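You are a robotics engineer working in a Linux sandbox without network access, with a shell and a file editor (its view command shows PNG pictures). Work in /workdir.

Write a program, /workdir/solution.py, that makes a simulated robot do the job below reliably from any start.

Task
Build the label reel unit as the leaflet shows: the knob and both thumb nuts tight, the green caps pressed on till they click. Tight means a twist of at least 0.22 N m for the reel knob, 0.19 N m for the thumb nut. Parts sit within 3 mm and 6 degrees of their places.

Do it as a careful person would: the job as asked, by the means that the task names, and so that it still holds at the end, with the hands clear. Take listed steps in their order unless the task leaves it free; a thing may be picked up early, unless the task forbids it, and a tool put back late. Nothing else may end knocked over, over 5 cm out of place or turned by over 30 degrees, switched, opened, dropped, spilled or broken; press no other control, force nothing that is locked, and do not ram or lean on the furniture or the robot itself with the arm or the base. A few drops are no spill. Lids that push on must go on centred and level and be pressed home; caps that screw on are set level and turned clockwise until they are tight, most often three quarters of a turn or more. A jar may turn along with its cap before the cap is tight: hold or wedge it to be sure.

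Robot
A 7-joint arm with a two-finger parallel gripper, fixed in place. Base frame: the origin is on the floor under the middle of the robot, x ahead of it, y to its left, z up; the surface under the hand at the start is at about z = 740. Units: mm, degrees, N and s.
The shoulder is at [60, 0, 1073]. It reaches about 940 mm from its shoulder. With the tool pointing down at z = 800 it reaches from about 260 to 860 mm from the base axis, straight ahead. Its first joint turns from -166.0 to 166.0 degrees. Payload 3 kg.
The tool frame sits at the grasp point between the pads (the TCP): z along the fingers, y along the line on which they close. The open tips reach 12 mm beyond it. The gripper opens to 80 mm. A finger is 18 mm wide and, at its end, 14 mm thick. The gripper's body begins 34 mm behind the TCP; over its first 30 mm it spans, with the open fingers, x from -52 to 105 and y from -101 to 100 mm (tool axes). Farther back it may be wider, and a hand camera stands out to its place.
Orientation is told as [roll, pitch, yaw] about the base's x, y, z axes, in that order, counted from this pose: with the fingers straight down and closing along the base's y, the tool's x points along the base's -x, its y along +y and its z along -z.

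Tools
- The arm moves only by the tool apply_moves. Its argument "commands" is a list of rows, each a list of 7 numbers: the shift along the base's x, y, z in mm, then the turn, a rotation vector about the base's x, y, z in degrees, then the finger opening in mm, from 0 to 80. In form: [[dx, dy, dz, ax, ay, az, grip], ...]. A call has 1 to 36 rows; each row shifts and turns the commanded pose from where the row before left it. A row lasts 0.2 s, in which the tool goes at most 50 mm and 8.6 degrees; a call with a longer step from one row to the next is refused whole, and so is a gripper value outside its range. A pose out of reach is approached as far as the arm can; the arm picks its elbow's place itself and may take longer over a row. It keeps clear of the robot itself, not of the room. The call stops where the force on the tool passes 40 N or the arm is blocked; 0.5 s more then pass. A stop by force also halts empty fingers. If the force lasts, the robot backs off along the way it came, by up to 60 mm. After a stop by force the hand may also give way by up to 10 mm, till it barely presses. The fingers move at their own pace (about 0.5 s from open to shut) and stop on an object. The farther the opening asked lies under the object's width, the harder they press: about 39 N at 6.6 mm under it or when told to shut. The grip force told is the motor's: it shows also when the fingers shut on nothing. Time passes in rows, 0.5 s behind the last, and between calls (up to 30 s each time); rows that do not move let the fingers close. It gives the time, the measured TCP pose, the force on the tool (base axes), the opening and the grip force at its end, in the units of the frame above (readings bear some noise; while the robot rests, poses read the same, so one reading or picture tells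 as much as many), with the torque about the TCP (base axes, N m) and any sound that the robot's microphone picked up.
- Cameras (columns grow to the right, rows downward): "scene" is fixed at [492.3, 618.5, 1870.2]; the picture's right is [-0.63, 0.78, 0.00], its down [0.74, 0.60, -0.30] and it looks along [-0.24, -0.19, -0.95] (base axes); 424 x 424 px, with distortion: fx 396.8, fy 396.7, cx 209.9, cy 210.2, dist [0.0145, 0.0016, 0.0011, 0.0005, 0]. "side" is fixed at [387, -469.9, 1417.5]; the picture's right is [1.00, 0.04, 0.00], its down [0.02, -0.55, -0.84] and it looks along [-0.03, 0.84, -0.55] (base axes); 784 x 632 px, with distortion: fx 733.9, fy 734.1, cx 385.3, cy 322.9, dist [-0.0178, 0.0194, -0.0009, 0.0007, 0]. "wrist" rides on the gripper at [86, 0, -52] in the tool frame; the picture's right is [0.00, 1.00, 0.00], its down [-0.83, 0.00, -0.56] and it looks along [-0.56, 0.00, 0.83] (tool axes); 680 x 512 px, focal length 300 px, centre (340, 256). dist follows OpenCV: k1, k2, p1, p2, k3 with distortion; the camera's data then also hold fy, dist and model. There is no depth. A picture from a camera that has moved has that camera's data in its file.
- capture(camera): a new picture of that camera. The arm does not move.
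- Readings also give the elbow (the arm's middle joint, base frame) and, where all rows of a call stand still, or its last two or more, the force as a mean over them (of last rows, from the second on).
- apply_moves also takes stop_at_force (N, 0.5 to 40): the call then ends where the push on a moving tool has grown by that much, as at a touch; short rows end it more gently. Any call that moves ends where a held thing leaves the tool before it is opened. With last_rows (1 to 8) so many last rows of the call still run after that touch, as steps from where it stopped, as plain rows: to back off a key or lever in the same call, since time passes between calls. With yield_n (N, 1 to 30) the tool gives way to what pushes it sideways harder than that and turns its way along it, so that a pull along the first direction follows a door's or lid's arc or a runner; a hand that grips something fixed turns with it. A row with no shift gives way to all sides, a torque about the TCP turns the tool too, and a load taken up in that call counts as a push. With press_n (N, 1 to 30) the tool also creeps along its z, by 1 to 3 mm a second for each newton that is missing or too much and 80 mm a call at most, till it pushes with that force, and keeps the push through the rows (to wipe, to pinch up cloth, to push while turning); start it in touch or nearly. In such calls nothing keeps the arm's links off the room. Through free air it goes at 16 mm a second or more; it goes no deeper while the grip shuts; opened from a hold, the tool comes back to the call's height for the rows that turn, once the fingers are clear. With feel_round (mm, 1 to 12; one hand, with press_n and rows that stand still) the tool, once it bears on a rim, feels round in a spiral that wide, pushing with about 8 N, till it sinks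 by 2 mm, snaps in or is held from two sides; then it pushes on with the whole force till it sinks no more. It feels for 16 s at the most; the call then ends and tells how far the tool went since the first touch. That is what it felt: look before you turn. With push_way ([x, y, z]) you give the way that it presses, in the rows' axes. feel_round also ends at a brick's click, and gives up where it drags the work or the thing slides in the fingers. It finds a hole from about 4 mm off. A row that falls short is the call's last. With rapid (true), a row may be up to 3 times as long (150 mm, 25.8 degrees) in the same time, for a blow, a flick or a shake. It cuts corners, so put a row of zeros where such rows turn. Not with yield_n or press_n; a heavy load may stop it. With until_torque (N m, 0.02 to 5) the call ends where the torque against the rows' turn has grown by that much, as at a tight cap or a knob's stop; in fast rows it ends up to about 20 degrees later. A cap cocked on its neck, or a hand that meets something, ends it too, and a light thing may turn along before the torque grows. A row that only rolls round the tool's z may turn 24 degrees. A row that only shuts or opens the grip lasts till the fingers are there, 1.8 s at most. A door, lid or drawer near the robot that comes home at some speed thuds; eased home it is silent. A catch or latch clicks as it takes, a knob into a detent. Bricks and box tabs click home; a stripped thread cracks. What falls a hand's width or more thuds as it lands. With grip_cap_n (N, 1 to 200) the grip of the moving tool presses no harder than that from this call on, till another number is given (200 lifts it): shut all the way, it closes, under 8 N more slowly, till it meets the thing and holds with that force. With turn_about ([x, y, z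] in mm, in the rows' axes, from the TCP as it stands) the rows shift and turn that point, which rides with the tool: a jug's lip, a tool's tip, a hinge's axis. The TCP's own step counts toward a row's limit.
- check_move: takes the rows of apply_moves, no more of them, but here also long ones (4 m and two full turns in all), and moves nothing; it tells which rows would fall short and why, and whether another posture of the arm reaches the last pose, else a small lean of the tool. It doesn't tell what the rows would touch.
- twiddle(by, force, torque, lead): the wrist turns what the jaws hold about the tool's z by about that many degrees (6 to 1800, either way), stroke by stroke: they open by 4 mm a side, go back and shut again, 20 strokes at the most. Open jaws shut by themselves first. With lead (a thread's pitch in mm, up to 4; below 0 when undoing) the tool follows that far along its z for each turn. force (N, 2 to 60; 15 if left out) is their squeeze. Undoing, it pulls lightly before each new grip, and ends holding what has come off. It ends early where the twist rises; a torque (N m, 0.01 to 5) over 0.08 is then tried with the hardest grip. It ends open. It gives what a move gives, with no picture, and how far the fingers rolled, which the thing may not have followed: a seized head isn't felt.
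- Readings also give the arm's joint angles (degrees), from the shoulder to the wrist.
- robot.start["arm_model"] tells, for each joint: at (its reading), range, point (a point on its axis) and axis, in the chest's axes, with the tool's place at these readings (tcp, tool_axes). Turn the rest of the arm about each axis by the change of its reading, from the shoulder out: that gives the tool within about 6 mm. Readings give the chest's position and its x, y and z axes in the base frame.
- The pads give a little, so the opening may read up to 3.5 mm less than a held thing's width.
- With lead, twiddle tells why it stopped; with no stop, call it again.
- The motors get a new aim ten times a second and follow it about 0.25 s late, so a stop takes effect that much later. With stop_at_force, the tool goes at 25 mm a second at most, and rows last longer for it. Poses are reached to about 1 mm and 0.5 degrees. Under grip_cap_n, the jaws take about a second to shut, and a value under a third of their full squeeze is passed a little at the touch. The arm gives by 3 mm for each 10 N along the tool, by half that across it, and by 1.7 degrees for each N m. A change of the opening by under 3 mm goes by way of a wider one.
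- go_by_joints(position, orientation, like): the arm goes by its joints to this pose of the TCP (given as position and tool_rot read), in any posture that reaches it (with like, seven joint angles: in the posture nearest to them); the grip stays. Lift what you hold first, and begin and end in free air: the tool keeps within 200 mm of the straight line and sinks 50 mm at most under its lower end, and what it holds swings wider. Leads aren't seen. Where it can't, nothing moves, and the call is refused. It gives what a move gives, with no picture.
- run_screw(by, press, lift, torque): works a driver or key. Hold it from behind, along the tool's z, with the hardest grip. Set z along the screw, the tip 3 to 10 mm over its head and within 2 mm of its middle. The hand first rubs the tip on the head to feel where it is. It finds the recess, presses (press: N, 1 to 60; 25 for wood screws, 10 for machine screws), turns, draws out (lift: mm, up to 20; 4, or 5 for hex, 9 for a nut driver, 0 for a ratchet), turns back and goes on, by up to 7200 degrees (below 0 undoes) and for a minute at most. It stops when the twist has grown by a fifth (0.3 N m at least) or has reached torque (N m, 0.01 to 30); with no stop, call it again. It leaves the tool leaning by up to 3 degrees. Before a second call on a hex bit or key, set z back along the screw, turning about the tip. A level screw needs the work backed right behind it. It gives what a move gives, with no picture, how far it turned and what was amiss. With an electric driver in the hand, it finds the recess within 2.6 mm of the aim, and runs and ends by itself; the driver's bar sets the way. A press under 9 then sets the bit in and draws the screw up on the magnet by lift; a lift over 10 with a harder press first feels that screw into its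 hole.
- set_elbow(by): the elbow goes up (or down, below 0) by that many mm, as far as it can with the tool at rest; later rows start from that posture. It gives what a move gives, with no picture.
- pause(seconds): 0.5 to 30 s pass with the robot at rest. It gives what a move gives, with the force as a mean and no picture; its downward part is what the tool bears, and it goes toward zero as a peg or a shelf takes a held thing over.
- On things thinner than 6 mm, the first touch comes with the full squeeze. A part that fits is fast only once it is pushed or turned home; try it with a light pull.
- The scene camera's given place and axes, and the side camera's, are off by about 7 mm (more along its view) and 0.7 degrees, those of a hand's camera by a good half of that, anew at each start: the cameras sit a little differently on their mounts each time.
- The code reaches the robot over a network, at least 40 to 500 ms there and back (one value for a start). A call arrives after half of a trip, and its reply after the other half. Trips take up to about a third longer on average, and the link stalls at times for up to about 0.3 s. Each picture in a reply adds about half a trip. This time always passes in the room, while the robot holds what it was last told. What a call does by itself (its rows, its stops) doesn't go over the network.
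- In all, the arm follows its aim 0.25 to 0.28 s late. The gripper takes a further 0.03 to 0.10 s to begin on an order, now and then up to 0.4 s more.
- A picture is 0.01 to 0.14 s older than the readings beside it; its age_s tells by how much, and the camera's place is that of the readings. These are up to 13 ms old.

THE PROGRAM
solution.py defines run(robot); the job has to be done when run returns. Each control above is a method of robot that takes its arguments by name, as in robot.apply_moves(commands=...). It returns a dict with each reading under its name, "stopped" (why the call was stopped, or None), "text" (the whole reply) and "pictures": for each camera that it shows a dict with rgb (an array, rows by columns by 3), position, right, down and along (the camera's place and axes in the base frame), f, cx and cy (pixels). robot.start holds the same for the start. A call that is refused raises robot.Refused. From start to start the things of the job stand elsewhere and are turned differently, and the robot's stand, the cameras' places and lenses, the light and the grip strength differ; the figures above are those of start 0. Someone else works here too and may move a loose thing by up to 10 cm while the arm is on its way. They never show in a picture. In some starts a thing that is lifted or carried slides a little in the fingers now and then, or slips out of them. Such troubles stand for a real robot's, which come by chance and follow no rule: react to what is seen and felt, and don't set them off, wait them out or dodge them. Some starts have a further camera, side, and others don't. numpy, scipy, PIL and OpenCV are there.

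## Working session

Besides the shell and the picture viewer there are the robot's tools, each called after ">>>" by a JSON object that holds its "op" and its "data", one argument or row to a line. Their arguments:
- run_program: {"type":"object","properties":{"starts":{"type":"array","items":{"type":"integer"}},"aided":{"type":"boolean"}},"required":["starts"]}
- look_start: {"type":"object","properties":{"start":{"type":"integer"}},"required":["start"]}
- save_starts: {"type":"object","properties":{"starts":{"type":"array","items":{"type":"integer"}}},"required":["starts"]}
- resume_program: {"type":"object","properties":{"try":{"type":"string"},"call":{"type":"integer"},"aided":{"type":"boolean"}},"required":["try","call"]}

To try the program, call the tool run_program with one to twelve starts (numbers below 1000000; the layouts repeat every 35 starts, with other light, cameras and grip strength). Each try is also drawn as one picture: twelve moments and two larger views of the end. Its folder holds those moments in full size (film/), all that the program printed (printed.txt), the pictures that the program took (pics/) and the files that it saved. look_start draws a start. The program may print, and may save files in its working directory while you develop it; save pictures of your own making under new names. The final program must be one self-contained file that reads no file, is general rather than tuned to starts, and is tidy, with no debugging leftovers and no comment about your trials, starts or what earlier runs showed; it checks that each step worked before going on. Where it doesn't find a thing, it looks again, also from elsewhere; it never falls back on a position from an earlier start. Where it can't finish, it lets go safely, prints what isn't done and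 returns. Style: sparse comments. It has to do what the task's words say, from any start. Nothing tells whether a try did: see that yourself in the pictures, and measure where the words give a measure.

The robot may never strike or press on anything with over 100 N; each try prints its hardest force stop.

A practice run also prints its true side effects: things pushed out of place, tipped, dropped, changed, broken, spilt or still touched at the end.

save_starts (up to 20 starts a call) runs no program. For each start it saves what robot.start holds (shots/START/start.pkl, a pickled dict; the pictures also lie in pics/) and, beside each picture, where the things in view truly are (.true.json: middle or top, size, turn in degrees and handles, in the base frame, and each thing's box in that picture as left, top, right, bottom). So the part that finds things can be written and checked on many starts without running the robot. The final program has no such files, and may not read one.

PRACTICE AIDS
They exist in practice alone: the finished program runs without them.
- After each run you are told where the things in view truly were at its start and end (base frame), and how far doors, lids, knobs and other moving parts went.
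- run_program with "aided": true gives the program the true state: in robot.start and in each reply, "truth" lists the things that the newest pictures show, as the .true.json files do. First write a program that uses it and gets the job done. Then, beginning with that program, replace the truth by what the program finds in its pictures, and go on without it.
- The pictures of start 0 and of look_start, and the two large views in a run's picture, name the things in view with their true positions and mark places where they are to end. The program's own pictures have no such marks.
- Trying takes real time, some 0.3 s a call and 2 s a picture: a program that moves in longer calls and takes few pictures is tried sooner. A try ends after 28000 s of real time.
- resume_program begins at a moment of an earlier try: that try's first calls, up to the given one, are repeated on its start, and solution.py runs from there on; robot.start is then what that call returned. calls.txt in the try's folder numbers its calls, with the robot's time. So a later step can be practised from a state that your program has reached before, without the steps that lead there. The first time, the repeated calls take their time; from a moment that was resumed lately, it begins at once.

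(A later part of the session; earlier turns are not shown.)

```bash
cd /workdir/dev/src; cat 00_head.py 30_arm.py 55_grasp.py
```

```text
"""Builds the label reel unit, step by step as its leaflet shows.

Lengths are in mm and angles in degrees. A hand pose is [x, y, z, yaw, pitch, cant].
"""
import collections
import contextlib
import functools
import itertools

import cv2
import numpy as np
from scipy.optimize import least_squares
from scipy.spatial.transform import Rotation

UP = np.array([0.0, 0.0, 1.0])
FINGERS_DOWN = np.diag([-1.0, 1.0, -1.0])
LENS = np.array([86.0, 0.0, -52.0])
LENS_AXIS = np.array([-0.562, 0.0, 0.827])
BENCH_Z = 740.0

# The base plate, from the middle of its top: x to the right, y away from its label.
PLATE_HALF = (129.8, 74.9)
PLATE_HEIGHT = 20.0
LABEL = (-5.1, 95.1, -70.1, -55.9)
SPINDLE = (-75.0, 15.0)
DRIVE_SHAFT, PRESSURE_SHAFT = (50.75, -35.0), (76.25, -35.0)
GUIDE_SHAFTS = ((30.0, 45.0), (100.0, 45.0))
POSTS = ((15.0, -35.0), (112.0, -35.0))
PINS = ((-76.0, -58.0), (-54.0, -58.0))
SHAFTS = (DRIVE_SHAFT, PRESSURE_SHAFT) + GUIDE_SHAFTS
SPINDLE_TOP, SHAFT_TOP, POST_TOP, STUD_TOP, PIN_TOP = 114.5, 77.0, 68.0, 95.5, 16.0


class Trouble(Exception):
    """A step did not go as it should."""


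class Slipped(Trouble):
    """The part has left the fingers."""


class OutOfReach(Trouble):
    """The hand can neither grip the part nor push it."""

    def __init__(self, part):
        super().__init__(f"the hand cannot get at the {part.kind.name}")
        self.part = part


def turn(axis, angle):
    return Rotation.from_euler(axis, angle, degrees=True).as_matrix()


def hand_axes(yaw, pitch, cant=0.0):
    return turn("ZYX", np.transpose([yaw, pitch, cant])) @ FINGERS_DOWN


def wrap(angle, period=360.0):
    return (angle + period / 2) % period - period / 2


def bearing(vector):
    return np.degrees(np.arctan2(vector[1], vector[0]))


def unit(vectors):
    return vectors / (np.linalg.norm(vectors, axis=-1, keepdims=True) + 1e-12)


def angle_between(first, second):
    return np.degrees(np.arccos(np.clip((unit(first) * unit(second)).sum(-1), -1, 1)))


def swing(start, end):
    """The least turn that takes one direction to another."""
    return Rotation.from_rotvec(unit(np.cross(start, end)) * angle_between(start, end), degrees=True).as_matrix()


def circle(count, phase=0.0):
    angles = phase + np.arange(count) * 2 * np.pi / count
    return np.stack([np.cos(angles), np.sin(angles), 0 * angles], axis=1)


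class Frame:
    def __init__(self, origin, axes):
        self.origin, self.axes = np.array(origin, float), np.array(axes, float)

    @property
    def yaw(self):
        return bearing(self.axes[:, 0])

    def outward(self, points):
        return np.asarray(points, float) @ self.axes.T + self.origin

    def inward(self, points):
        return (np.asarray(points, float) - self.origin) @ self.axes

    def carry(self, frame):
        return Frame(self.outward(frame.origin), self.axes @ frame.axes)

    def locate(self, frame):
        return Frame(self.inward(frame.origin), self.axes.T @ frame.axes)


def level_frame(x, y, z, yaw):
    return Frame([x, y, z], turn("z", yaw))


def hand_pose(point, yaw, pitch, cant=0.0):
    return np.array([*point, yaw, pitch, cant])


def hand_frame(pose):
    return Frame(pose[:3], hand_axes(*pose[3:]))


def raised(pose, z):
    return np.array([*pose[:2], z, *pose[3:]])
class Arm:
    """Moves the hand by poses and keeps track of what it was last told."""
    ROLL_RANGE = (-95.0, 197.0)
    UPPER_ARM, FOREARM = 326.6, 392.8

    def __init__(self, robot):
        self.robot = robot
        start = robot.start
        self.shoulder = np.add(start["chest position"], start["arm_model"]["point"][0])
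        self.mount = np.zeros(6)
        self.grip, self.sounds, self.held_width = 80.0, "", None
        self.read(start, adopt=True)
        _ARM[0] = self  #dev

    def read(self, reply, adopt=False):
        self.reply = reply
        if _ARM[0] and (reply.get("stopped") and "as was asked" not in reply["stopped"] or reply.get("heard")):  #dev
            log("    [", (reply["stopped"] or "")[8:90], reply.get("heard", ""), reply.get("stops so far", ""), "]")  #dev
        self.hand = Frame(reply["position"], turn("xyz", reply["tool_rot"]) @ FINGERS_DOWN)
        self.width = reply["width"]
        self.sounds += " " + str(reply.get("heard", ""))
        self.force = np.array(reply.get("mean force", reply["force"]))
        if adopt or "commanded pose is now" in reply["text"]:
            self.aim = self.hand
        return reply

    def check_grip(self):
        if self.held_width and (self.width < self.held_width - 5 or "left the tool" in (self.reply["stopped"] or "")):
            self.held_width = None
            raise Slipped("it slipped out of the fingers")

    @property
    def pose(self):
        angles = Rotation.from_matrix(self.aim.axes @ FINGERS_DOWN).as_euler("ZYX", degrees=True)
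        return hand_pose(self.aim.origin, *angles)

    def azimuth(self, point):
        return bearing((point[..., :2] - self.shoulder[:2]).T)

    def radius(self, point):
        return np.linalg.norm(point[..., :2] - self.shoulder[:2], axis=-1)

    def roll(self, pose):
        """How far the hand is turned from having the camera on the robot's side, within the last joint's range."""
        middle = np.mean(self.ROLL_RANGE) - self.posture(pose)[2]
        return wrap(pose[..., 3] - self.azimuth(pose) - middle) + middle

    def wrist(self, pose):
        """The wrist joint's place, from the shoulder."""
        way = hand_axes(*pose.T[3:])[..., 2]
        outward = pose[..., :3] - 207 * way - self.shoulder
        return outward - 88 * unit(outward - (outward * way).sum(-1, keepdims=True) * way)

    def stretch(self, pose):
        """How far the wrist joint is beyond its greatest distance from the shoulder."""
        return np.linalg.norm(self.wrist(pose), axis=-1) - self.UPPER_ARM - self.FOREARM + 3.5

    def posture(self, pose):
        """The wrist's bend in the arm's plane and out of it, and what a clear bend adds to the last joint's turn."""
        wrist, axes = self.wrist(pose), hand_axes(*pose.T[3:])
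        span, ahead, way = np.linalg.norm(wrist, axis=-1), unit(wrist * [1, 1, 0]), axes[..., 2]
        cosine = (span ** 2 + self.FOREARM ** 2 - self.UPPER_ARM ** 2) / (2 * span * self.FOREARM)
        slope = (np.arcsin(wrist[..., 2] / span) - np.arccos(np.minimum(cosine, 1)) - np.radians(12))[..., None]
        bend = 90 - angle_between(way, np.sin(slope) * ahead - np.cos(slope) * UP)
        aside = np.abs(90 - angle_between(way, np.cross(UP, ahead)))
        hinge = np.cross(np.cos(slope) * ahead + np.sin(slope) * UP, way)
        last = -bearing([(hinge * axes[..., 1]).sum(-1), (hinge * axes[..., 0]).sum(-1)])
        return bend, aside, wrap(last - pose[..., 3] + self.azimuth(pose)) * (bend > 10)

    def reaches(self, pose):
        """Whether the arm can take this pose, or each of these poses."""
        bend, aside, added = self.posture(pose)
        near = np.minimum(self.radius(pose), self.radius(pose[..., :3] - 207 * hand_axes(*pose.T[3:])[..., 2])) < 270
        leeway = np.ptp(self.ROLL_RANGE) / 2 - aside / 2 * (bend <= 10)
        turns = np.abs(self.roll(pose) + added - np.mean(self.ROLL_RANGE)) <= leeway
        return (self.stretch(pose) <= 0) & ~near & turns & (bend > 0.7 * aside - 22)

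    def drawn_in(self, pose, spare=0.0):
        pose = pose.copy()
        while self.stretch(pose) > -spare and self.radius(pose) > 400:
            pose[:2] -= 4 * unit(pose[:2] - self.shoulder[:2])
        return pose

    def rows(self, frames):
        rows, last = [], self.aim
        for frame in frames:
            twist = Rotation.from_matrix(frame.axes @ last.axes.T).as_rotvec(degrees=True)
            rows.append([*map(float, frame.origin - last.origin), *map(float, twist), float(self.grip)])
            last = frame
        return rows

    def follow(self, frames, **options):
        """Runs one row for each frame; tells why it stopped, if it did."""
        frames = [step for last, frame in zip([self.aim] + frames, frames) for step in self.line(last, frame, 48, 8.4)]
        for first in range(0, len(frames), 36):
            batch, start = frames[first:first + 36], self.aim
            rows = self.rows(batch)
            self.aim = batch[-1]
            stop = self.read(self.robot.apply_moves(commands=rows, **options))["stopped"]
            if stop and "on the row's line" in stop:
                way = unit(batch[-1].origin - start.origin)
                self.aim = Frame(start.origin + ((self.hand.origin - start.origin) @ way) * way, start.axes)
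            elif stop:
                self.aim = self.hand
            self.check_grip()
            if stop:
                return stop
        return None

    @staticmethod
    def line(start, end, stride, sweep=5.0):
        twist = Rotation.from_matrix(end.axes @ start.axes.T).as_rotvec(degrees=True)
        count = int(max(np.linalg.norm(end.origin - start.origin) / stride, np.linalg.norm(twist) / sweep)) + 1
        return [Frame(start.origin + share * (end.origin - start.origin),
                      Rotation.from_rotvec(share * twist, degrees=True).as_matrix() @ start.axes)
                for share in np.arange(1, count + 1) / count]

    def shift(self, vector, stride=20.0, **options):
        return self.follow(self.line(self.aim, Frame(self.aim.origin + vector, self.aim.axes), stride), **options)

    def set_grip(self, opening, **options):
        self.grip = float(np.clip(opening, 0, 80))
        return self.follow([self.aim] * 3, **options)

    def squeeze(self, force=200.0):
        self.set_grip(0, grip_cap_n=force)
        self.rest()

    def spin(self, step, count=1):
        """Rolls the hand clockwise about its own axis."""
        row = [0.0, 0.0, 0.0, *map(float, step * self.aim.axes[:, 2]), self.grip]
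        self.aim = Frame(self.aim.origin, self.aim.axes @ turn("z", step * count))
        self.read(self.robot.apply_moves(commands=[row] * count))

    def twiddle(self, angle, lead):
        """Screws down what is between the fingers till it begins to resist."""
        reply = self.read(self.robot.twiddle(by=float(angle), force=15, torque=0.12, lead=lead), adopt=True)
        self.grip = self.width
        return reply

    def press(self, force, rows=8, **options):
        """Pushes straight down with this force."""
        rows = self.rows([self.aim] * rows)
        self.read(self.robot.apply_moves(commands=rows, press_n=force, push_way=[0, 0, -1], **options), adopt=True)
        self.check_grip()

    def is_at(self, frame):
        twist = Rotation.from_matrix(frame.axes @ self.hand.axes.T).magnitude()
        return np.linalg.norm(frame.origin - self.hand.origin) < 6 and twist < np.radians(2)

    def arc(self, start, end, stride=40.0):
        """Poses from start to end, swung round the shoulder so that the wrist stays in its range."""
        def polar(pose):
            return np.array([self.azimuth(pose), self.radius(pose), pose[2], self.roll(pose), *pose[4:]])

        first = polar(start)
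        first[3] = wrap(first[3] + self.reply["joint angles"][6]) - self.reply["joint angles"][6]
        change = polar(end) - first
        length = np.linalg.norm([np.radians(change[0]) * max(first[1], first[1] + change[1]), *change[1:3]])
        count = int(max(length / stride, np.linalg.norm([change[0] + change[3], *change[4:]]) / 7.0)) + 1
        poses = []
        for share in (np.arange(count) + 0.5) / count:
            azimuth, radius, z, roll, *lean = first + share * change
            place = self.shoulder[:2] + radius * turn("z", azimuth)[:2, 0]
            poses.append(self.drawn_in(hand_pose([*place, z], azimuth + roll, *lean)))
        return poses + [end]

    def rest(self, seconds=0.5):
        self.read(self.robot.pause(seconds=seconds))
        self.check_grip()

    def ease_to(self, frame):
        """Spirals in on a nearby frame, which keeps the joints from sticking short of it."""
        self.follow([Frame(frame.origin + size * turn("z", 90 * k)[:, 0], frame.axes)
                     for k, size in enumerate(np.linspace(2.2, 0, 12))])
        self.aim = Frame(self.hand.origin, frame.axes)

    def raise_elbow(self):
        if abs(self.reply["joint angles"][2]) > 35:
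            self.read(self.robot.set_elbow(by=300))
            log("  elbow", self.reply["joint angles"], self.hand.origin - self.aim.origin)  #dev

    def look(self):
        self.rest()
        if np.linalg.norm(self.hand.origin - self.aim.origin) > 1.8:
            self.aim = Frame(self.hand.origin, self.aim.axes)
        reply = self.robot.capture(camera="wrist")
        self.sounds += " " + str(reply.get("heard", ""))
        self.truth = reply.get("truth")  #dev
        view = View(reply["pictures"]["wrist"], self.hand, self.width)
        view.camera = view.corrected(self.mount)
        keep(view)  #dev
        return view

    def viewpoint(self, target, distance, roll, pitch):
        """The pose that shows target in the middle of the wrist picture, or as nearly as the arm can."""
        def aimed(lean):
            yaw = self.azimuth(target) + roll
            pose = hand_pose(target - hand_axes(yaw, lean) @ (LENS + distance * LENS_AXIS), yaw, lean)
            pose[3] += np.clip(self.roll(pose), *np.add(self.ROLL_RANGE, (5, -15))) - self.roll(pose)
            return pose

        for lean in sorted(np.arange(-15, 41, 5.0), key=lambda lean: abs(lean - pitch)):
            pose = aimed(pitch if abs(lean - pitch) < 2.6 else lean)
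            if self.reaches(pose) and self.stretch(pose) < -15 and self.radius(pose) > 340:
                return pose
        pose = aimed(pitch)
        pose[:2] += unit(pose[:2] - self.shoulder[:2]) * max(0.0, 340 - self.radius(pose))
        return self.drawn_in(pose, 15)
Grasp = collections.namedtuple("Grasp", "cost pose opening")
NO_GRASP = Grasp(np.inf, None, None)


def pose_for(held, point, yaw):
    """The hand pose that stands the held part upright on point."""
    pitch = np.degrees(np.arctan2(held.axes[0, 2], -held.axes[2, 2]))
    return hand_pose(point - hand_axes(yaw, pitch) @ held.origin, yaw, pitch)


def any_hold(held):
    return True


def is_level(held):
    """Whether the part stands straight between the pads, on the tool's axis."""
    return held.axes[2, 2] < -np.cos(np.radians(4)) and abs(held.origin[0]) < 2.5


def by_hold(work_out):
    """Makes a function of the hold keep its answers for holds that are much the same."""
    answers = {}

    def answer(held):
        key = (*np.round(30 * held.axes[:, 2]), round(held.axes[1, 1]), *np.round(held.origin / 2))
        if key not in answers:
            answers[key] = work_out(held)
        return answers[key]

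    return answer


def in_hand(part, hand):
    """The part's frame in the hand once the pads have squared it, with its symmetries taken out."""
    kind, held = part.kind, hand.locate(part.frame)
    axes = kind.squared(held.axes, np.array([0.0, 1.0, 0.0]))
    if abs(axes[1, 2]) < 0.5:
        spin = 90 - bearing(axes[1])
        axes = axes @ turn("z", -spin if kind.round else round(spin / 90) % 2 * 90 - spin)
    if kind.two_way and axes[2, 2] > 0:
        axes = axes @ turn("y", 180)
    return kind.about(held.outward(kind.middle) * [1, 0, 1], axes)


def seen_hold(kind, held, view):
    """The part's place in the hand as the view shows it; it stays as it was unless the view clearly says otherwise."""
    hand, frame = view.hand, view.hand.carry(held)
    freedom = np.zeros((3, 6))
    freedom[:2, :3] = hand.axes.T[[0, 2]] * 0.5
    freedom[2, 3:] = hand.axes[:, 1]
    slides = [-slide * UP for slide in (0, 4, 8, 12, 16)] + [side * hand.axes[:, 0] for side in (-10, -5, 5, 10)]
    fits = [fit_edges(kind, Frame(frame.origin + slide, frame.axes), [view], 4 * freedom, (10, 6, 3, 1.5))
            for slide in slides]
    moved, share = max(fits, key=lambda fit: fit[1])
    _, unmoved = fit_edges(kind, frame, [view], freedom, (3, 2, 1.5))
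    log("  hold", unmoved, hand.locate(moved).origin - held.origin, angle_between(moved.axes[:, 2], frame.axes[:, 2]), share, "SLID" * int(share > unmoved + 0.17))  #dev
    return hand.locate(moved) if share > unmoved + 0.17 else held


def landing(kind, held):
    """How to put the held part down as nearly upright as can be: (cost, the hand's pitch and cant, the TCP's height).

    No pitch rights the bar from its narrow edge, so that is put down canted, ready to tip over.
    """
    pitches = np.arange(-60.0, 65.0, 2.0)
    cant = 26.0 * np.round(held.axes[1, 2]) if kind is BAR else 0.0
    ups = hand_axes(0 * pitches, pitches, 0 * pitches + cant)[:, 2]
    part, fingers, body = (-(points @ ups.T).min(0) for points in (held.outward(kind.corners), *hand_points(20)))
    heights = np.max([part, fingers + 1.5, body + 4.5], axis=0)
    ups = ups @ held.axes
    faces = kind.face(ups)
    tilts = angle_between(faces, ups)
    costs = 60 * (1 - faces[:, 2]) + np.minimum(tilts / 4 + tilts ** 2 / 30, 35)
    costs += 1.5 * (heights - part) + np.abs(pitches) / 20
    best = np.argmin(costs + 100 * (tilts > 27) + 200 * (kind is BAR) * np.abs(faces[:, 0]))
    return costs[best], (pitches[best], cant), heights[best]


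class Planner:
    """Works out how the hand can get at things."""
    ROOM_COSTS = {0: np.inf, 2: 13, 4: 5, 8: 1.5, 14: 0}

    def __init__(self, arm):
        self.arm = arm

    def room(self, relief, pose, opening):
        """The sideways margin that the hand keeps as it comes straight down to pose; 0 if it would touch."""
        fingers, body = map(hand_frame(pose).outward, hand_points(round(opening)))
        wrist = self.arm.shoulder + self.arm.wrist(pose)
        body = np.concatenate([body, wrist + 70 * circle(12) - 30 * UP, wrist + 35 * circle(6) - 70 * UP])
        best = 0
        for margin, wider in ((2, 3), (4, 7), (8, 11), (14, 17)):
            if relief.clearance(fingers, margin) < 1.5 or relief.clearance(body, wider) < 2 + margin / 3:
                break
            best = margin
        return best

    def poses(self, part, relief, cramped):
        """Hand poses round the part, with their costs and skews; in a cramped place also canted and off-centre ones."""
        kind, frame, solid = part.kind, part.frame, part.kind.solids[-1]
        if part.upright:
            anchors = [(frame.outward((kind.hold + extra) * UP), extra) for extra in (0.0, 2.0, 4.5)]
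        else:
            inset = min(9.0, (solid.high - solid.low) / 2)
            levels = {solid.low + inset, solid.high - inset, (solid.low + solid.high) / 2}
            anchors = [(frame.outward(level * UP) + rise * UP, rise / 3) for level in levels for rise in (3, 6, 9)]
        offsets = {part.grip_offset, -part.grip_offset}
        if cramped:
            offsets = np.arange(-52, 53, 13) if kind is BAR else (0, 3.5, -3.5, 7, -7)
        level_axis = frame.axes[:, 2 if kind.round else np.argmin(np.abs(frame.axes[2]))]
        yaws = np.arange(0, 360, 7.5) + (0 if kind.round and part.upright else bearing(level_axis))
        cants = (0, 5, -5, 10, -10) if cramped else (0,)
        angles = np.array(list(itertools.product(yaws, np.arange(-35, 51, 5.0), cants)))
        axes = hand_axes(*angles.T)
        across = axes[..., 1] @ frame.axes
        skews = angle_between(across, kind.face(across))
        fit = (skews < 13 + angle_between(frame.axes[2], kind.face(frame.axes[2])) / 2) & (kind.width(across) < 68)
        angles, axes, skews = angles[fit], axes[fit], skews[fit]
        ahead = unit(np.cross(axes[..., 1], UP)) if kind.round else frame.axes[:, 0] * [1, 1, 0]
        samples = np.concatenate([points[::9] for points in hand_points(round(kind.width(across).min() + 5))])
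        spine = frame.outward(np.arange(solid.low + 1, solid.high - 1)[-25:, None] * UP)
        found = []
        for (anchor, extra), offset in itertools.product(anchors, offsets if fit.any() else ()):
            poses = np.hstack([anchor + offset * ahead + 0 * angles, angles])
            costs = extra + skews / 1.5 + np.abs(angles[:, 1]) / 6 + np.abs(self.arm.roll(poses)) / 60
            costs += abs(abs(offset) - part.grip_offset) / (8 if kind is BAR else 1.5)
            costs += sum(8 * (np.abs(wrap(angles[:, 0] - failed[3])) < 20) for failed in part.failed_grasps)
            good = self.arm.reaches(poses) & (np.abs((anchor - part.middle) @ axes[..., 1].T) < 4 + 40 * part.upright)
            if kind.round and part.upright:
                x, _, z = np.moveaxis((spine - poses[:, None, :3]) @ axes, -1, 0)
                good &= ((np.abs(x) < 8) & (z < 11)).sum(1) > 3 + kind.radius / 60 * np.abs(angles[:, 2])
            good[good] = relief.clearance(poses[good, None, :3] + samples @ axes[good].transpose(0, 2, 1), 2) > 1.5
            found += zip(costs[good], poses[good], skews[good])
        return sorted(found, key=lambda entry: entry[0])

    def plan(self, part, suits, relief, thorough=True):
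        """The best grasp; one that does not suit the part's seat costs more, as the part must be put down again."""
        kind, best = part.kind, NO_GRASP
        for cramped in (False, True):
            if cramped and (not thorough or best.cost < (18 if part.upright else np.inf)):
                break
            weighed = 0
            for cost, pose, skew in self.poses(part, relief, cramped):
                if cost >= best.cost or cramped and weighed > 300:
                    break
                hand = hand_frame(pose)
                width = kind.width(hand.axes[:, 1] @ part.frame.axes) + skew / 3
                openings = [(extra + self.ROOM_COSTS[self.room(relief, pose, opening)], opening)
                            for extra, opening in ((0, min(width + 16, 80)), (4, width + 8), (11, width + 5))]
                extra, opening = min(openings)
                if cost + extra >= best.cost:
                    continue
                held, weighed = in_hand(part, hand), weighed + 1
                if held.outward(kind.corners)[:, 2].min() > -31:
                    cost += extra + (0 if suits(held) else 12 + landing(kind, held)[0])
                    cost += 3 * relief.hides(part.middle[None], hand.outward(LENS) + 40 * UP)[0]
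                    best = min(best, Grasp(cost, pose, opening), key=lambda grasp: grasp.cost)
        return best

    def parking(self, bench, part, held, suits, away_from=None):
        """Where to put the held part down so that it can be taken better: (hand pose, part frame), or None."""
        arm, kind, relief = self.arm, part.kind, bench.relief(part)
        for finished in bench.unit:
            relief.add_part(*finished)
        _, lean, height = landing(kind, held)
        spots = bench.plate.outward(ground_grid((-355, -205), (445, 150), 25.0, -PLATE_HEIGHT).reshape(-1, 3))
        free = relief.under(spots, int(min(kind.radius, 20)) + 20) < bench.z + 1
        spots = spots[free & (np.abs(arm.radius(spots) - 560) < 190)]
        crowding = 6 * (relief.under(spots, 70) > bench.z + 10) + np.linalg.norm(spots - arm.hand.origin, axis=1) / 50
        crowding += sum(~bench.covers(spots + 90 * way) for way in circle(8)) * 1.5
        if away_from is not None:
            crowding += 20 * (np.linalg.norm(spots - away_from, axis=1) < 170)
        options, roll = [], arm.roll(arm.pose)
        for index in np.argsort(crowding):
            for change in (0, 45, -45, 90, -90, 135, -135, 180):
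                yaw = arm.azimuth(spots[index]) + roll + change
                axes = hand_axes(yaw, *lean)
                pose = hand_pose([*(spots[index] - axes @ held.outward(kind.middle))[:2], bench.z + height], yaw, *lean)
                frame = kind.resting(spots[index], kind.squared(hand_axes(yaw, lean[0], 3 * lean[1]) @ held.axes, UP))
                skin = frame.outward(kind.skin)
                if (relief.under(skin, 14) > bench.z + 1).any() or not bench.covers(2 * skin - spots[index]).all():
                    continue
                margin = arm.reaches(pose) and self.room(relief, raised(pose, pose[2] + 4), arm.width + 14)
                if margin >= 4:
                    grasp = self.plan(Part(kind, frame, part.grip_offset), suits, relief, thorough=False)
                    options.append((min(grasp.cost, 300) + crowding[index] + 3 * (margin < 8), pose, frame))
                    if grasp.cost < 4 or kind.round and frame.axes[2, 2] > 0.9:
                        break
            least = min((option[0] for option in options), default=np.inf)
            if least < crowding[index] + 4 or len(options) >= (12 if least < 300 else 60):
                break
        return min(options, key=lambda option: option[0])[1:] if options else None

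    def shove(self, bench, part, suits):
        """How to push the part to where it can be gripped: (starting pose, way, length), or None."""
        kind, frame, relief, crowded = part.kind, part.frame, bench.relief(part), bench.relief()
        skin, floor = frame.outward(kind.skin), bench.floor(part.middle[None])[0]
        pushes, pitches = collections.defaultdict(list), sorted(np.arange(-30, 31, 2.5), key=abs)

        def fits(pose, obstacles):
            return self.room(obstacles, pose, 0) and self.arm.reaches(pose)

        for angle in frame.yaw + np.arange(0, 360, 45 if kind.round else 90):
            way = turn("z", angle)[:, 0]
            back = ((part.middle - skin) @ way).max() + 10 * (part.middle[2] > floor + 13)
            for aside, pitch, turned in itertools.product((0, 3, -3, 6, -6), pitches, (90, -90, 0, 180)):
                places = [part.middle - (back + gap) * way + aside * np.cross(UP, way) for gap in (22, 13)]
                height = floor + 18 + abs(pitch) / 10
                poses = (hand_pose([*place[:2], height], angle + turned, pitch) for place in places)
                pushes[angle] += itertools.islice((pose for pose in poses if fits(pose, crowded)), 1)
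        for length, angle in itertools.product(range(15, 330, 15), pushes):
            step = length * turn("z", angle)[:, 0]
            moved = Part(kind, Frame(frame.origin + step, frame.axes))
            if (relief.under(skin + step, 2) > floor + 1).any() or not bench.covers(moved.middle + 40 * unit(step)):
                pushes[angle] = []
            pushes[angle] = [pose for pose in pushes[angle] if fits(pose + [*step, 0, 0, 0], relief)]
            if pushes[angle] and self.plan(moved, suits, relief, thorough=False).pose is not None:
                return pushes[angle][0], unit(step), length + 20
        return None

    def sweep(self, bench, part, relief, held):
        """How to push a far part nearer with the side of the held bar: (starting pose, way, length), or None."""
        arm, pitch = self.arm, pose_for(held, np.zeros(3), 0.0)[4]
        skin, floor = part.frame.outward(part.kind.skin), bench.floor(part.middle[None])[0]
        tip = max(held.outward([(-46, 0, 0), (46, 0, 0)]), key=np.linalg.norm)
        nearest, best = arm.radius(part.middle) - 25, None
        for yaw, side in itertools.product(np.arange(0, 360, 5.0), (-1, 1)):
            axes = hand_axes(yaw, pitch)
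            way = side * axes[:, 1]
            back = ((part.middle - skin) @ way).max() + 19
            pose = hand_pose([*(part.middle - back * way)[:2], floor + 3] - axes @ tip, yaw, pitch)
            swept = np.concatenate([skin, hand_frame(pose).carry(held).outward(BAR.skin)])
            for length in range(0, 121, 15) if arm.stretch(raised(pose, pose[2] + 30)) < 0 else ():
                step, moved = length * way, pose + [*(length * way), 0, 0, 0]
                free = (relief.under(swept + step, 4) < floor + 1).all() and bench.covers(part.middle + step + 30 * way)
                if not (free and arm.reaches(moved) and self.room(relief, moved, 22) >= 4):
                    break
                if arm.radius(part.middle + step) < nearest:
                    nearest, best = arm.radius(part.middle + step), (pose, way, length)
        return best
```

```bash
cd /workdir/dev/src; cat 60_worker.py
```

```text
class Worker:
    """Finds, takes and carries parts without touching anything else."""
    SURVEY = ((-270, 130), (-270, -110), (50, -170), (330, -110), (330, 140), (30, 150))
    SQUEEZE = 30.0

    def __init__(self, robot):
        self.robot, self.arm = robot, Arm(robot)
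        self.planner = Planner(self.arm)
        self.bench = self.part = self.held = self.taken_at = None

    def move(self, frames):
        stop = self.arm.follow(frames)
        if stop:
            raise Trouble(f"the arm was stopped on its way ({stop})")

    def outline(self):
        """Points of the hand and of what it holds, in the tool frame."""
        points = hand_points(round(self.arm.width if self.part else max(self.arm.width, self.arm.grip)))
        return np.concatenate([*points, self.held.outward(self.part.kind.skin)] if self.part else points)

    def travel(self, goal):
        for _ in range(3):
            self.move(self.route(goal))
            if self.arm.is_at(hand_frame(goal)):
                return
            log("  NOT THERE", self.arm.hand.origin - goal[:3], self.arm.reply["joint angles"])  #dev
            self.arm.aim = self.arm.hand
        raise Trouble("the arm does not reach its goal")

    def route(self, goal):
        """Frames that lead up as far as needed, over, and straight down to goal. A load is kept low where it can be."""
        arm, start = self.arm, self.arm.pose
        path = arm.arc(start, goal)
        if self.bench is not None:
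            relief, outline = self.bench.relief(self.part), self.outline()
            if self.part is None:
                relief.raise_to(self.bench.z + 60)
            for height in np.arange(min(start[2], goal[2]), 1200, 12):
                first, last = raised(start, max(start[2], height)), raised(goal, max(goal[2], height))
                path = [first] + arm.arc(first, last, 20 if self.part else 40)
                lowest = [pose[2] + 24 - relief.clearance(hand_frame(pose).outward(outline), 30) for pose in path]
                if all(pose[2] > z for pose, z in zip(path, lowest)):
                    break
            if self.part is not None:
                climb = 20.0 * np.arange(len(path))
                heights = np.maximum.accumulate((lowest - climb)[::-1])[::-1] + climb
                heights = np.maximum.accumulate(np.maximum(heights, start[2]))
                path = [arm.drawn_in(raised(pose, z)) for pose, z in zip(path, heights)]
        frames = [hand_frame(pose) for pose in path]
        frames = arm.line(arm.aim, frames[0], 20 if self.part else 30) + frames
        frames += arm.line(frames[-1], hand_frame(goal), 25)
        return frames + frames[-1:]

    def look_at(self, target, distance=280, roll=0, pitch=25):
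        pose = self.arm.viewpoint(target, distance, roll, pitch)
        if self.bench is not None:
            relief, outline = self.bench.relief(self.part), self.outline()
            while relief.clearance(hand_frame(pose).outward(outline), 30) < 20:
                distance += 20
                pose = self.arm.viewpoint(target, distance, roll, pitch)
        self.travel(pose)
        self.arm.raise_elbow()
        return self.arm.look()

    def find_plate(self):
        """Finds the plate, and sets the wrist camera right by views of it from all sides."""
        arm = self.arm
        views = [View(picture, arm.hand if name == "wrist" else None)
                 for name, picture in self.robot.start["pictures"].items()]
        guesses = sorted((match_plate(view, (200, 0), 750, 6.0, 6) for view in views), key=lambda guess: -guess[0])
        places = [plate.origin for score, plate in guesses if score > 0.4]
        places += [level_frame(*arm.shoulder[:2], BENCH_Z, way).outward([600, 0, 0]) for way in (60, 25, -10, 95)]
        for place in places:
            score, plate = match_plate(self.look_at(place, 420, 0, 30), place, 250, 4.0, 3)
            if score < 0.5:
                continue
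            views = [self.look_at(plate.origin, 380, 0, 30)]
            _, plate = match_plate(views[0], plate.origin, 30, 2.5, 2)
            plate, _, share = fit_plate(views, plate, arm.mount, (5, 3))
            log("plate", score, share)  #dev
            if share < 0.3:
                continue
            for sight in ((270, -70, 12), (250, 0, 0), (260, 80, 30), (260, 170, 8)):
                views.append(self.look_at(plate.origin + 15 * UP, *sight))
            fits = []
            for shift in [np.zeros(3), *5 * circle(6)]:
                fits.append(fit_plate(views, Frame(plate.origin + shift, plate.axes), arm.mount, (12, 8, 8, 5, 3, 2)))
                if fits[-1][2] > 0.72:
                    break
            plate, mount, share = fit_plate(views, *max(fits, key=lambda fit: fit[2])[:2], (2, 1.5))
            self.travel(arm.viewpoint(plate.origin, 380, 90, 20))
            log("plate", plate.origin, plate.yaw, "mount", mount, share)  #dev
            if share > 0.55:
                arm.mount = mount
                return plate, views
        raise Trouble("the base plate was not found")

    def scan(self, plate, again=0):
        """Views of the whole bench; each further scan looks from other places."""
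        shift = 50 * min(again, 1) * turn("z", 100 * again)[:, 0]
        return [self.look_at(plate.outward(np.add([x, y, -PLATE_HEIGHT], shift)), 400 if y > 145 else 350, 0, 25)
                for x, y in self.SURVEY]

    def survey(self):
        plate, views = self.find_plate()
        views += self.scan(plate)
        bench = self.bench = Bench(plate, views)
        wanted = [kind for kind in KINDS for _ in range(kind.count)]
        for again in range(3):
            if again:
                views = self.classified(self.scan(plate, again)) + views[:5]
            for kind in list(wanted):
                frame = bench.find(kind, views)
                if frame is not None:
                    bench.parts.append(Part(kind, frame))
                    wanted.remove(kind)
            if not wanted:
                return bench.add_clutter()
        for kind in wanted:
            bench.parts.append(Part(kind, Frame(plate.origin - 100 * UP, plate.axes)))
            bench.parts[-1].missing = True

    def classified(self, views):
        for view in views:
            view.classify(self.bench.colour)
        return views

    def examine(self, part):
        """Looks at the part from three sides to see how it lies; gives the views."""
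        sights = ((220, -75, -5), (220, 110, 0), (230, 0, 20))
        views = self.classified([self.look_at(part.middle, *sight) for sight in sights])
        sure, frame = self.bench.identify(part, views)
        found = sure < 0.8 and self.bench.find(part.kind, views, (part.middle, 100), part, 0.4)
        if found:
            part.frame = found
            sure, frame = max((sure, frame), self.bench.identify(part, views), key=lambda entry: entry[0])
        log("  examined", sure, frame.outward(part.kind.middle), "axis", frame.axes[:, 2] * 10, told(self.arm, part.kind, frame))  #dev
        if part.convinced(sure, 0.7):
            part.frame = frame
        part.doubtful = part.missing
        return views

    def recover(self, part):
        """Looks for a missing part: round its last place first, then all over the bench."""
        views, place, bench = [], part.middle, self.bench
        for again in range(4):
            if again < 2:
                sights = (((380, 0, 25), (300, 70, 10)), ((300, -70, 10), (300, 150, 15)))[again]
                views += self.classified([self.look_at(place, *sight) for sight in sights])
            else:
                views += self.classified(self.scan(bench.plate, again))
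            frame = bench.find(part.kind, views, (place, 2000), part, 0.4)
            if frame is not None:
                part.frame = frame
                views += self.examine(part)
                if not part.missing:
                    return
        raise Trouble(f"the {part.kind.name} is nowhere to be seen")

    def sight(self, part):
        """A fresh view of the part and of its neighbours."""
        for _ in range(4):
            if part.missing:
                self.recover(part)
            view, = self.examine(part)[-1:] if part.doubtful else self.classified([self.look_at(part.middle)])
            self.bench.follow(view)
            if not part.missing and not part.doubtful:
                return view
        raise Trouble(f"the {part.kind.name} could not be made out")

    def close_look(self, part, pose, view, relief):
        """Measures the part's place from above the grasp; tells whether it is still there."""
        arm, bench, kind = self.arm, self.bench, part.kind
        outline = part.frame.outward(kind.corners)
        for lift in (40, 70, 110):
            if relief.hides(outline + UP, hand_frame(pose).outward(LENS) + lift * UP).mean() < 0.4:
                break
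        self.travel(raised(pose, pose[2] + lift))
        close, = self.classified([arm.look()])
        before = part.frame
        bench.follow(close)
        if part.missing or np.linalg.norm(part.frame.origin - before.origin) > 8:
            return False
        _, seen = colour_match(kind, part.frame, [close], np.zeros((1, 3)), 2.0, relief)
        sure, frame = bench.settle(kind, part.frame, [close] if seen[0] > 0.6 else [view], relief)
        log("  near", sure, seen[0], frame.origin - before.origin, frame.origin[2] - bench.z)  #dev
        part.frame = frame
        return part.convinced(sure, 0.62)

    def take(self, part, grasp, view):
        """Grips the part and lifts it; tells whether that worked."""
        arm, kind, planned, pose = self.arm, part.kind, part.frame, grasp.pose
        log("  plan", grasp.cost, self.bench.plate.inward(pose[:3]), "pitch", pose[4], "roll", arm.roll(pose), grasp.opening)  #dev
        arm.grip = grasp.opening
        if not self.close_look(part, pose, view, self.bench.relief(part)):
            return False
        relief, spin = self.bench.relief(part), bearing(part.frame.axes @ planned.axes[0])
        place = part.middle + turn("z", spin) @ (pose[:3] - planned.outward(kind.middle))
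        pose = hand_pose(place, pose[3] + spin, *pose[4:])
        part.failed_grasps.append(pose)
        if not self.planner.room(relief, raised(pose, pose[2] + 1), grasp.opening):
            return False
        above, close = (hand_frame(raised(pose, pose[2] + lift)) for lift in (32, 5))
        self.move(arm.line(arm.aim, above, 10))
        stop = arm.follow(arm.line(above, close, 4) + arm.line(close, hand_frame(pose), 1.5), stop_at_force=7)
        if arm.hand.origin[2] < pose[2] + (2.5 if stop else 5):
            if stop:
                arm.shift(1.5 * UP)
            arm.squeeze(self.SQUEEZE)
            width = kind.width(arm.hand.axes[:, 1] @ part.frame.axes)
            log("  grip", arm.width, "of", width, arm.reply["finger_force"], "at", arm.hand.origin - pose[:3], "j", np.round(arm.reply["joint angles"]).astype(int).tolist().__repr__())  #dev
            if -4.5 < arm.width - width < 1.5:
                self.part, self.held, arm.held_width = part, in_hand(part, arm.hand), arm.width
                part.failed_grasps, part.doubts, part.fitted, self.taken_at = [], 0, False, pose.copy()
                self.lift(relief)
                return True
            arm.set_grip(grasp.opening)
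        state(self, "  MISSED")  #dev
        arm.shift(40 * UP)
        part.doubtful = True
        return False

    def lift(self, relief):
        """Lifts the part, sliding it out first if its rim lies under the plate."""
        arm, skin = self.arm, self.arm.hand.carry(self.held).outward(self.part.kind.skin) + 2 * UP
        plate = self.bench.plate

        def covered(points):
            return (np.abs(plate.inward(points)[:, :2]) < np.add(PLATE_HALF, 4)).all(1).any()

        if self.part.kind is FLANGE and covered(skin) and skin[:, 2].min() < plate.origin[2] - 8:
            outline = arm.hand.outward(self.outline()) + 2 * UP
            ways = [(length, way) for length in range(6, 60, 4) for way in circle(24)
                    if not covered(skin + length * way)]
            fouls = [sum((points[:, 2] < relief.under(points, 2)).sum()
                         for points in (outline + share * length * way for share in (0.5, 1.0))) + length / 10
                     for length, way in ways]
            length, way = ways[int(np.argmin(fouls))]
            log("  slide out", length, way, min(fouls))  #dev
            self.move(arm.line(arm.aim, Frame(arm.aim.origin + 2 * UP, arm.aim.axes), 2))
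            arm.shift(length * way, 4, stop_at_force=8)
        self.move(arm.line(arm.aim, Frame(arm.aim.origin + 25 * UP, arm.aim.axes), 8))

    def check_hold(self):
        """Measures how the part sits in the fingers now."""
        arm, kind = self.arm, self.part.kind
        view, = self.classified([arm.look()])
        keep_hold(kind, self.held)  #dev
        self.held = seen_hold(kind, self.held, view)

    def let_go(self, gap=7.0):
        """Opens the fingers and lifts them clear; a canted hand first nudges the part past its balance."""
        arm, closing = self.arm, self.arm.aim.axes[:, 1]
        self.part.frame = arm.hand.carry(self.held)
        self.part = self.held = arm.held_width = None
        if abs(closing[2]) > 0.3:
            downhill = unit(closing * [-1, -1, 0] * closing[2])
            arm.set_grip(arm.width + 4.5)
            arm.shift(10 * downhill + 2 * UP, 1.5)
            arm.shift(12 * (downhill + UP), 3)
        else:
            arm.set_grip(arm.width + 2 * gap)
        arm.shift(30 * UP, 10)

    def lose(self):
        """Notes that the held part has fallen from the hand."""
        part, arm = self.part, self.arm
        log("  SLIPPED", self.bench.plate.inward(arm.hand.origin), "from", self.bench.plate.inward(part.middle))  #dev
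        place = (arm.hand.origin + part.middle) / 2
        part.frame, part.missing = level_frame(*place[:2], self.bench.z, 0), True
        self.part = self.held = arm.held_width = None
        arm.grip = min(arm.width + 30, 80)
        arm.shift(30 * UP)
        arm.rest(2.0)

    def bottom(self):
        return self.arm.hand.outward(self.held.origin)

    def centre(self, point):
        """Brings the middle of the part's underside to point."""
        for tolerance in (0.5, 0.8, 1.2):
            self.arm.ease_to(Frame(self.arm.aim.origin + point - self.bottom(), self.arm.aim.axes))
            log("  centred", point - self.bottom())  #dev
            if np.linalg.norm((point - self.bottom())[:2]) < tolerance:
                break

    def lower(self, z, stride=2.0, force=7.0):
        """Lowers the part till its underside is at z or it meets something."""
        return self.arm.shift((z - self.bottom()[2]) * UP, stride, stop_at_force=force)

    def set_down(self, suits, away_from=None):
        """Puts the held part on a free spot, turning it toward upright as far as the hand can."""
        arm, part = self.arm, self.part
        pose, frame = self.planner.parking(self.bench, part, self.held, suits, away_from) or (self.taken_at, part.frame)
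        log("  set down", self.bench.plate.inward(pose[:3]), "pitch", pose[4], "roll", arm.roll(pose), "lean", angle_between(hand_frame(pose).axes @ self.held.axes[:, 2], UP))  #dev
        self.travel(raised(pose, pose[2] + 25))
        self.check_hold()
        lowest = arm.hand.carry(self.held).outward(part.kind.corners)[:, 2].min()
        pose[2] = max(pose[2], arm.hand.origin[2] + self.bench.z - lowest)
        if not arm.shift((pose[2] + 6 - arm.hand.origin[2]) * UP, 3, stop_at_force=7):
            arm.shift((pose[2] - 2 - arm.hand.origin[2]) * UP, 1.2, stop_at_force=5)
        part.doubtful = not part.upright or angle_between(arm.hand.axes @ self.held.axes[:, 2], UP) > 5
        log("  landed", arm.hand.origin - pose[:3], bool(arm.reply["stopped"]), np.round(arm.reply["joint angles"]).astype(int).tolist().__repr__())  #dev
        self.let_go()
        part.frame = frame

    def push(self, part, pose, way, length):
        arm, length = self.arm, min(length, 120)
        log("  push", self.bench.plate.inward(pose[:3]), way, length, pose[4])  #dev
        arm.grip = 0.0
        self.travel(raised(pose, pose[2] + 30))
        if not arm.shift((pose[2] - arm.hand.origin[2]) * UP, 3, stop_at_force=7):
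            arm.shift(length * way, 4, stop_at_force=10)
            gone = (arm.hand.origin - pose[:3]) @ way
            part.frame = Frame(part.frame.origin + max(gone - 6, 0) * way, part.frame.axes)
            arm.shift(-4 * way)
        arm.shift(40 * UP)
        part.doubtful = True

    def make_room(self, part, suits):
        """Moves a neighbour that is in the hand's way, or else pushes the part out."""
        bench, planner = self.bench, self.planner
        for other in sorted(bench.parts, key=lambda other: np.linalg.norm(other.middle - part.middle))[1:5]:
            if not other.fitted and planner.plan(part, suits, bench.relief(part, other)).pose is not None:
                view = self.sight(other)
                grasp = planner.plan(other, is_level, bench.relief(other))
                if grasp.pose is not None:
                    log("  neighbour", other.kind.name)  #dev
                    if self.take(other, grasp, view):
                        self.set_down(is_level, part.middle)
                    return
        shove = planner.shove(bench, part, suits)
        if shove is None:
            raise OutOfReach(part)
        self.push(part, *shove)

    def fetch(self, part, suits):
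        """Takes the part in a way that suits, if need be after standing it up or putting it somewhere else."""
        for _ in range(10):
            view = self.sight(part)
            grasp = self.planner.plan(part, suits, self.bench.relief(part))
            if grasp.pose is None:
                self.make_room(part, suits)
            elif self.take(part, grasp, view):
                if suits(self.held):
                    return
                self.set_down(suits)
        raise Trouble(f"the {part.kind.name} could not be taken")

    def rake(self, part, bar):
        """Draws a part from beyond the arm's reach, with the bar for a stick."""
        relief = self.bench.relief(part, bar)
        sweep = by_hold(lambda held: held.axes[1, 1] > 0.9 and held.origin[2] > 35
                        and self.planner.sweep(self.bench, part, relief, held))
        ends = (hand_frame(hand_pose([52 * np.sign(pitch), 0, 17], 0, pitch)) for pitch in (-30, 40))
        if not any(sweep(in_hand(Part(BAR, level_frame(0, 0, 0, 0)), hand)) for hand in ends):
            raise OutOfReach(part)
        try:
            if bar.fitted:
                self.fetch(bar, any_hold)
            bar.grip_offset = 52
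            if self.part is bar:
                self.set_down(sweep)
            self.fetch(bar, sweep)
            self.travel(sweep(self.held)[0] + [0, 0, 30, 0, 0, 0])
            self.check_hold()
            if sweep(self.held):
                self.push(part, *sweep(self.held))
        except Slipped:
            self.lose()
        except Trouble as trouble:
            print(f"The {part.kind.name} was not drawn nearer: {trouble}.")
        bar.grip_offset = 0
        self.back_off()

    def back_off(self):
        """Lifts the hand clear and puts down what it holds."""
        arm = self.arm
        try:
            arm.aim = Frame(arm.hand.origin, hand_axes(*arm.pose[3:]))
            if self.part is None:
                arm.set_grip(max(arm.grip, arm.width + 10))
            arm.shift(50 * UP, 10)
            if self.part is not None:
                self.set_down(is_level)
        except Slipped:
            self.lose()
```

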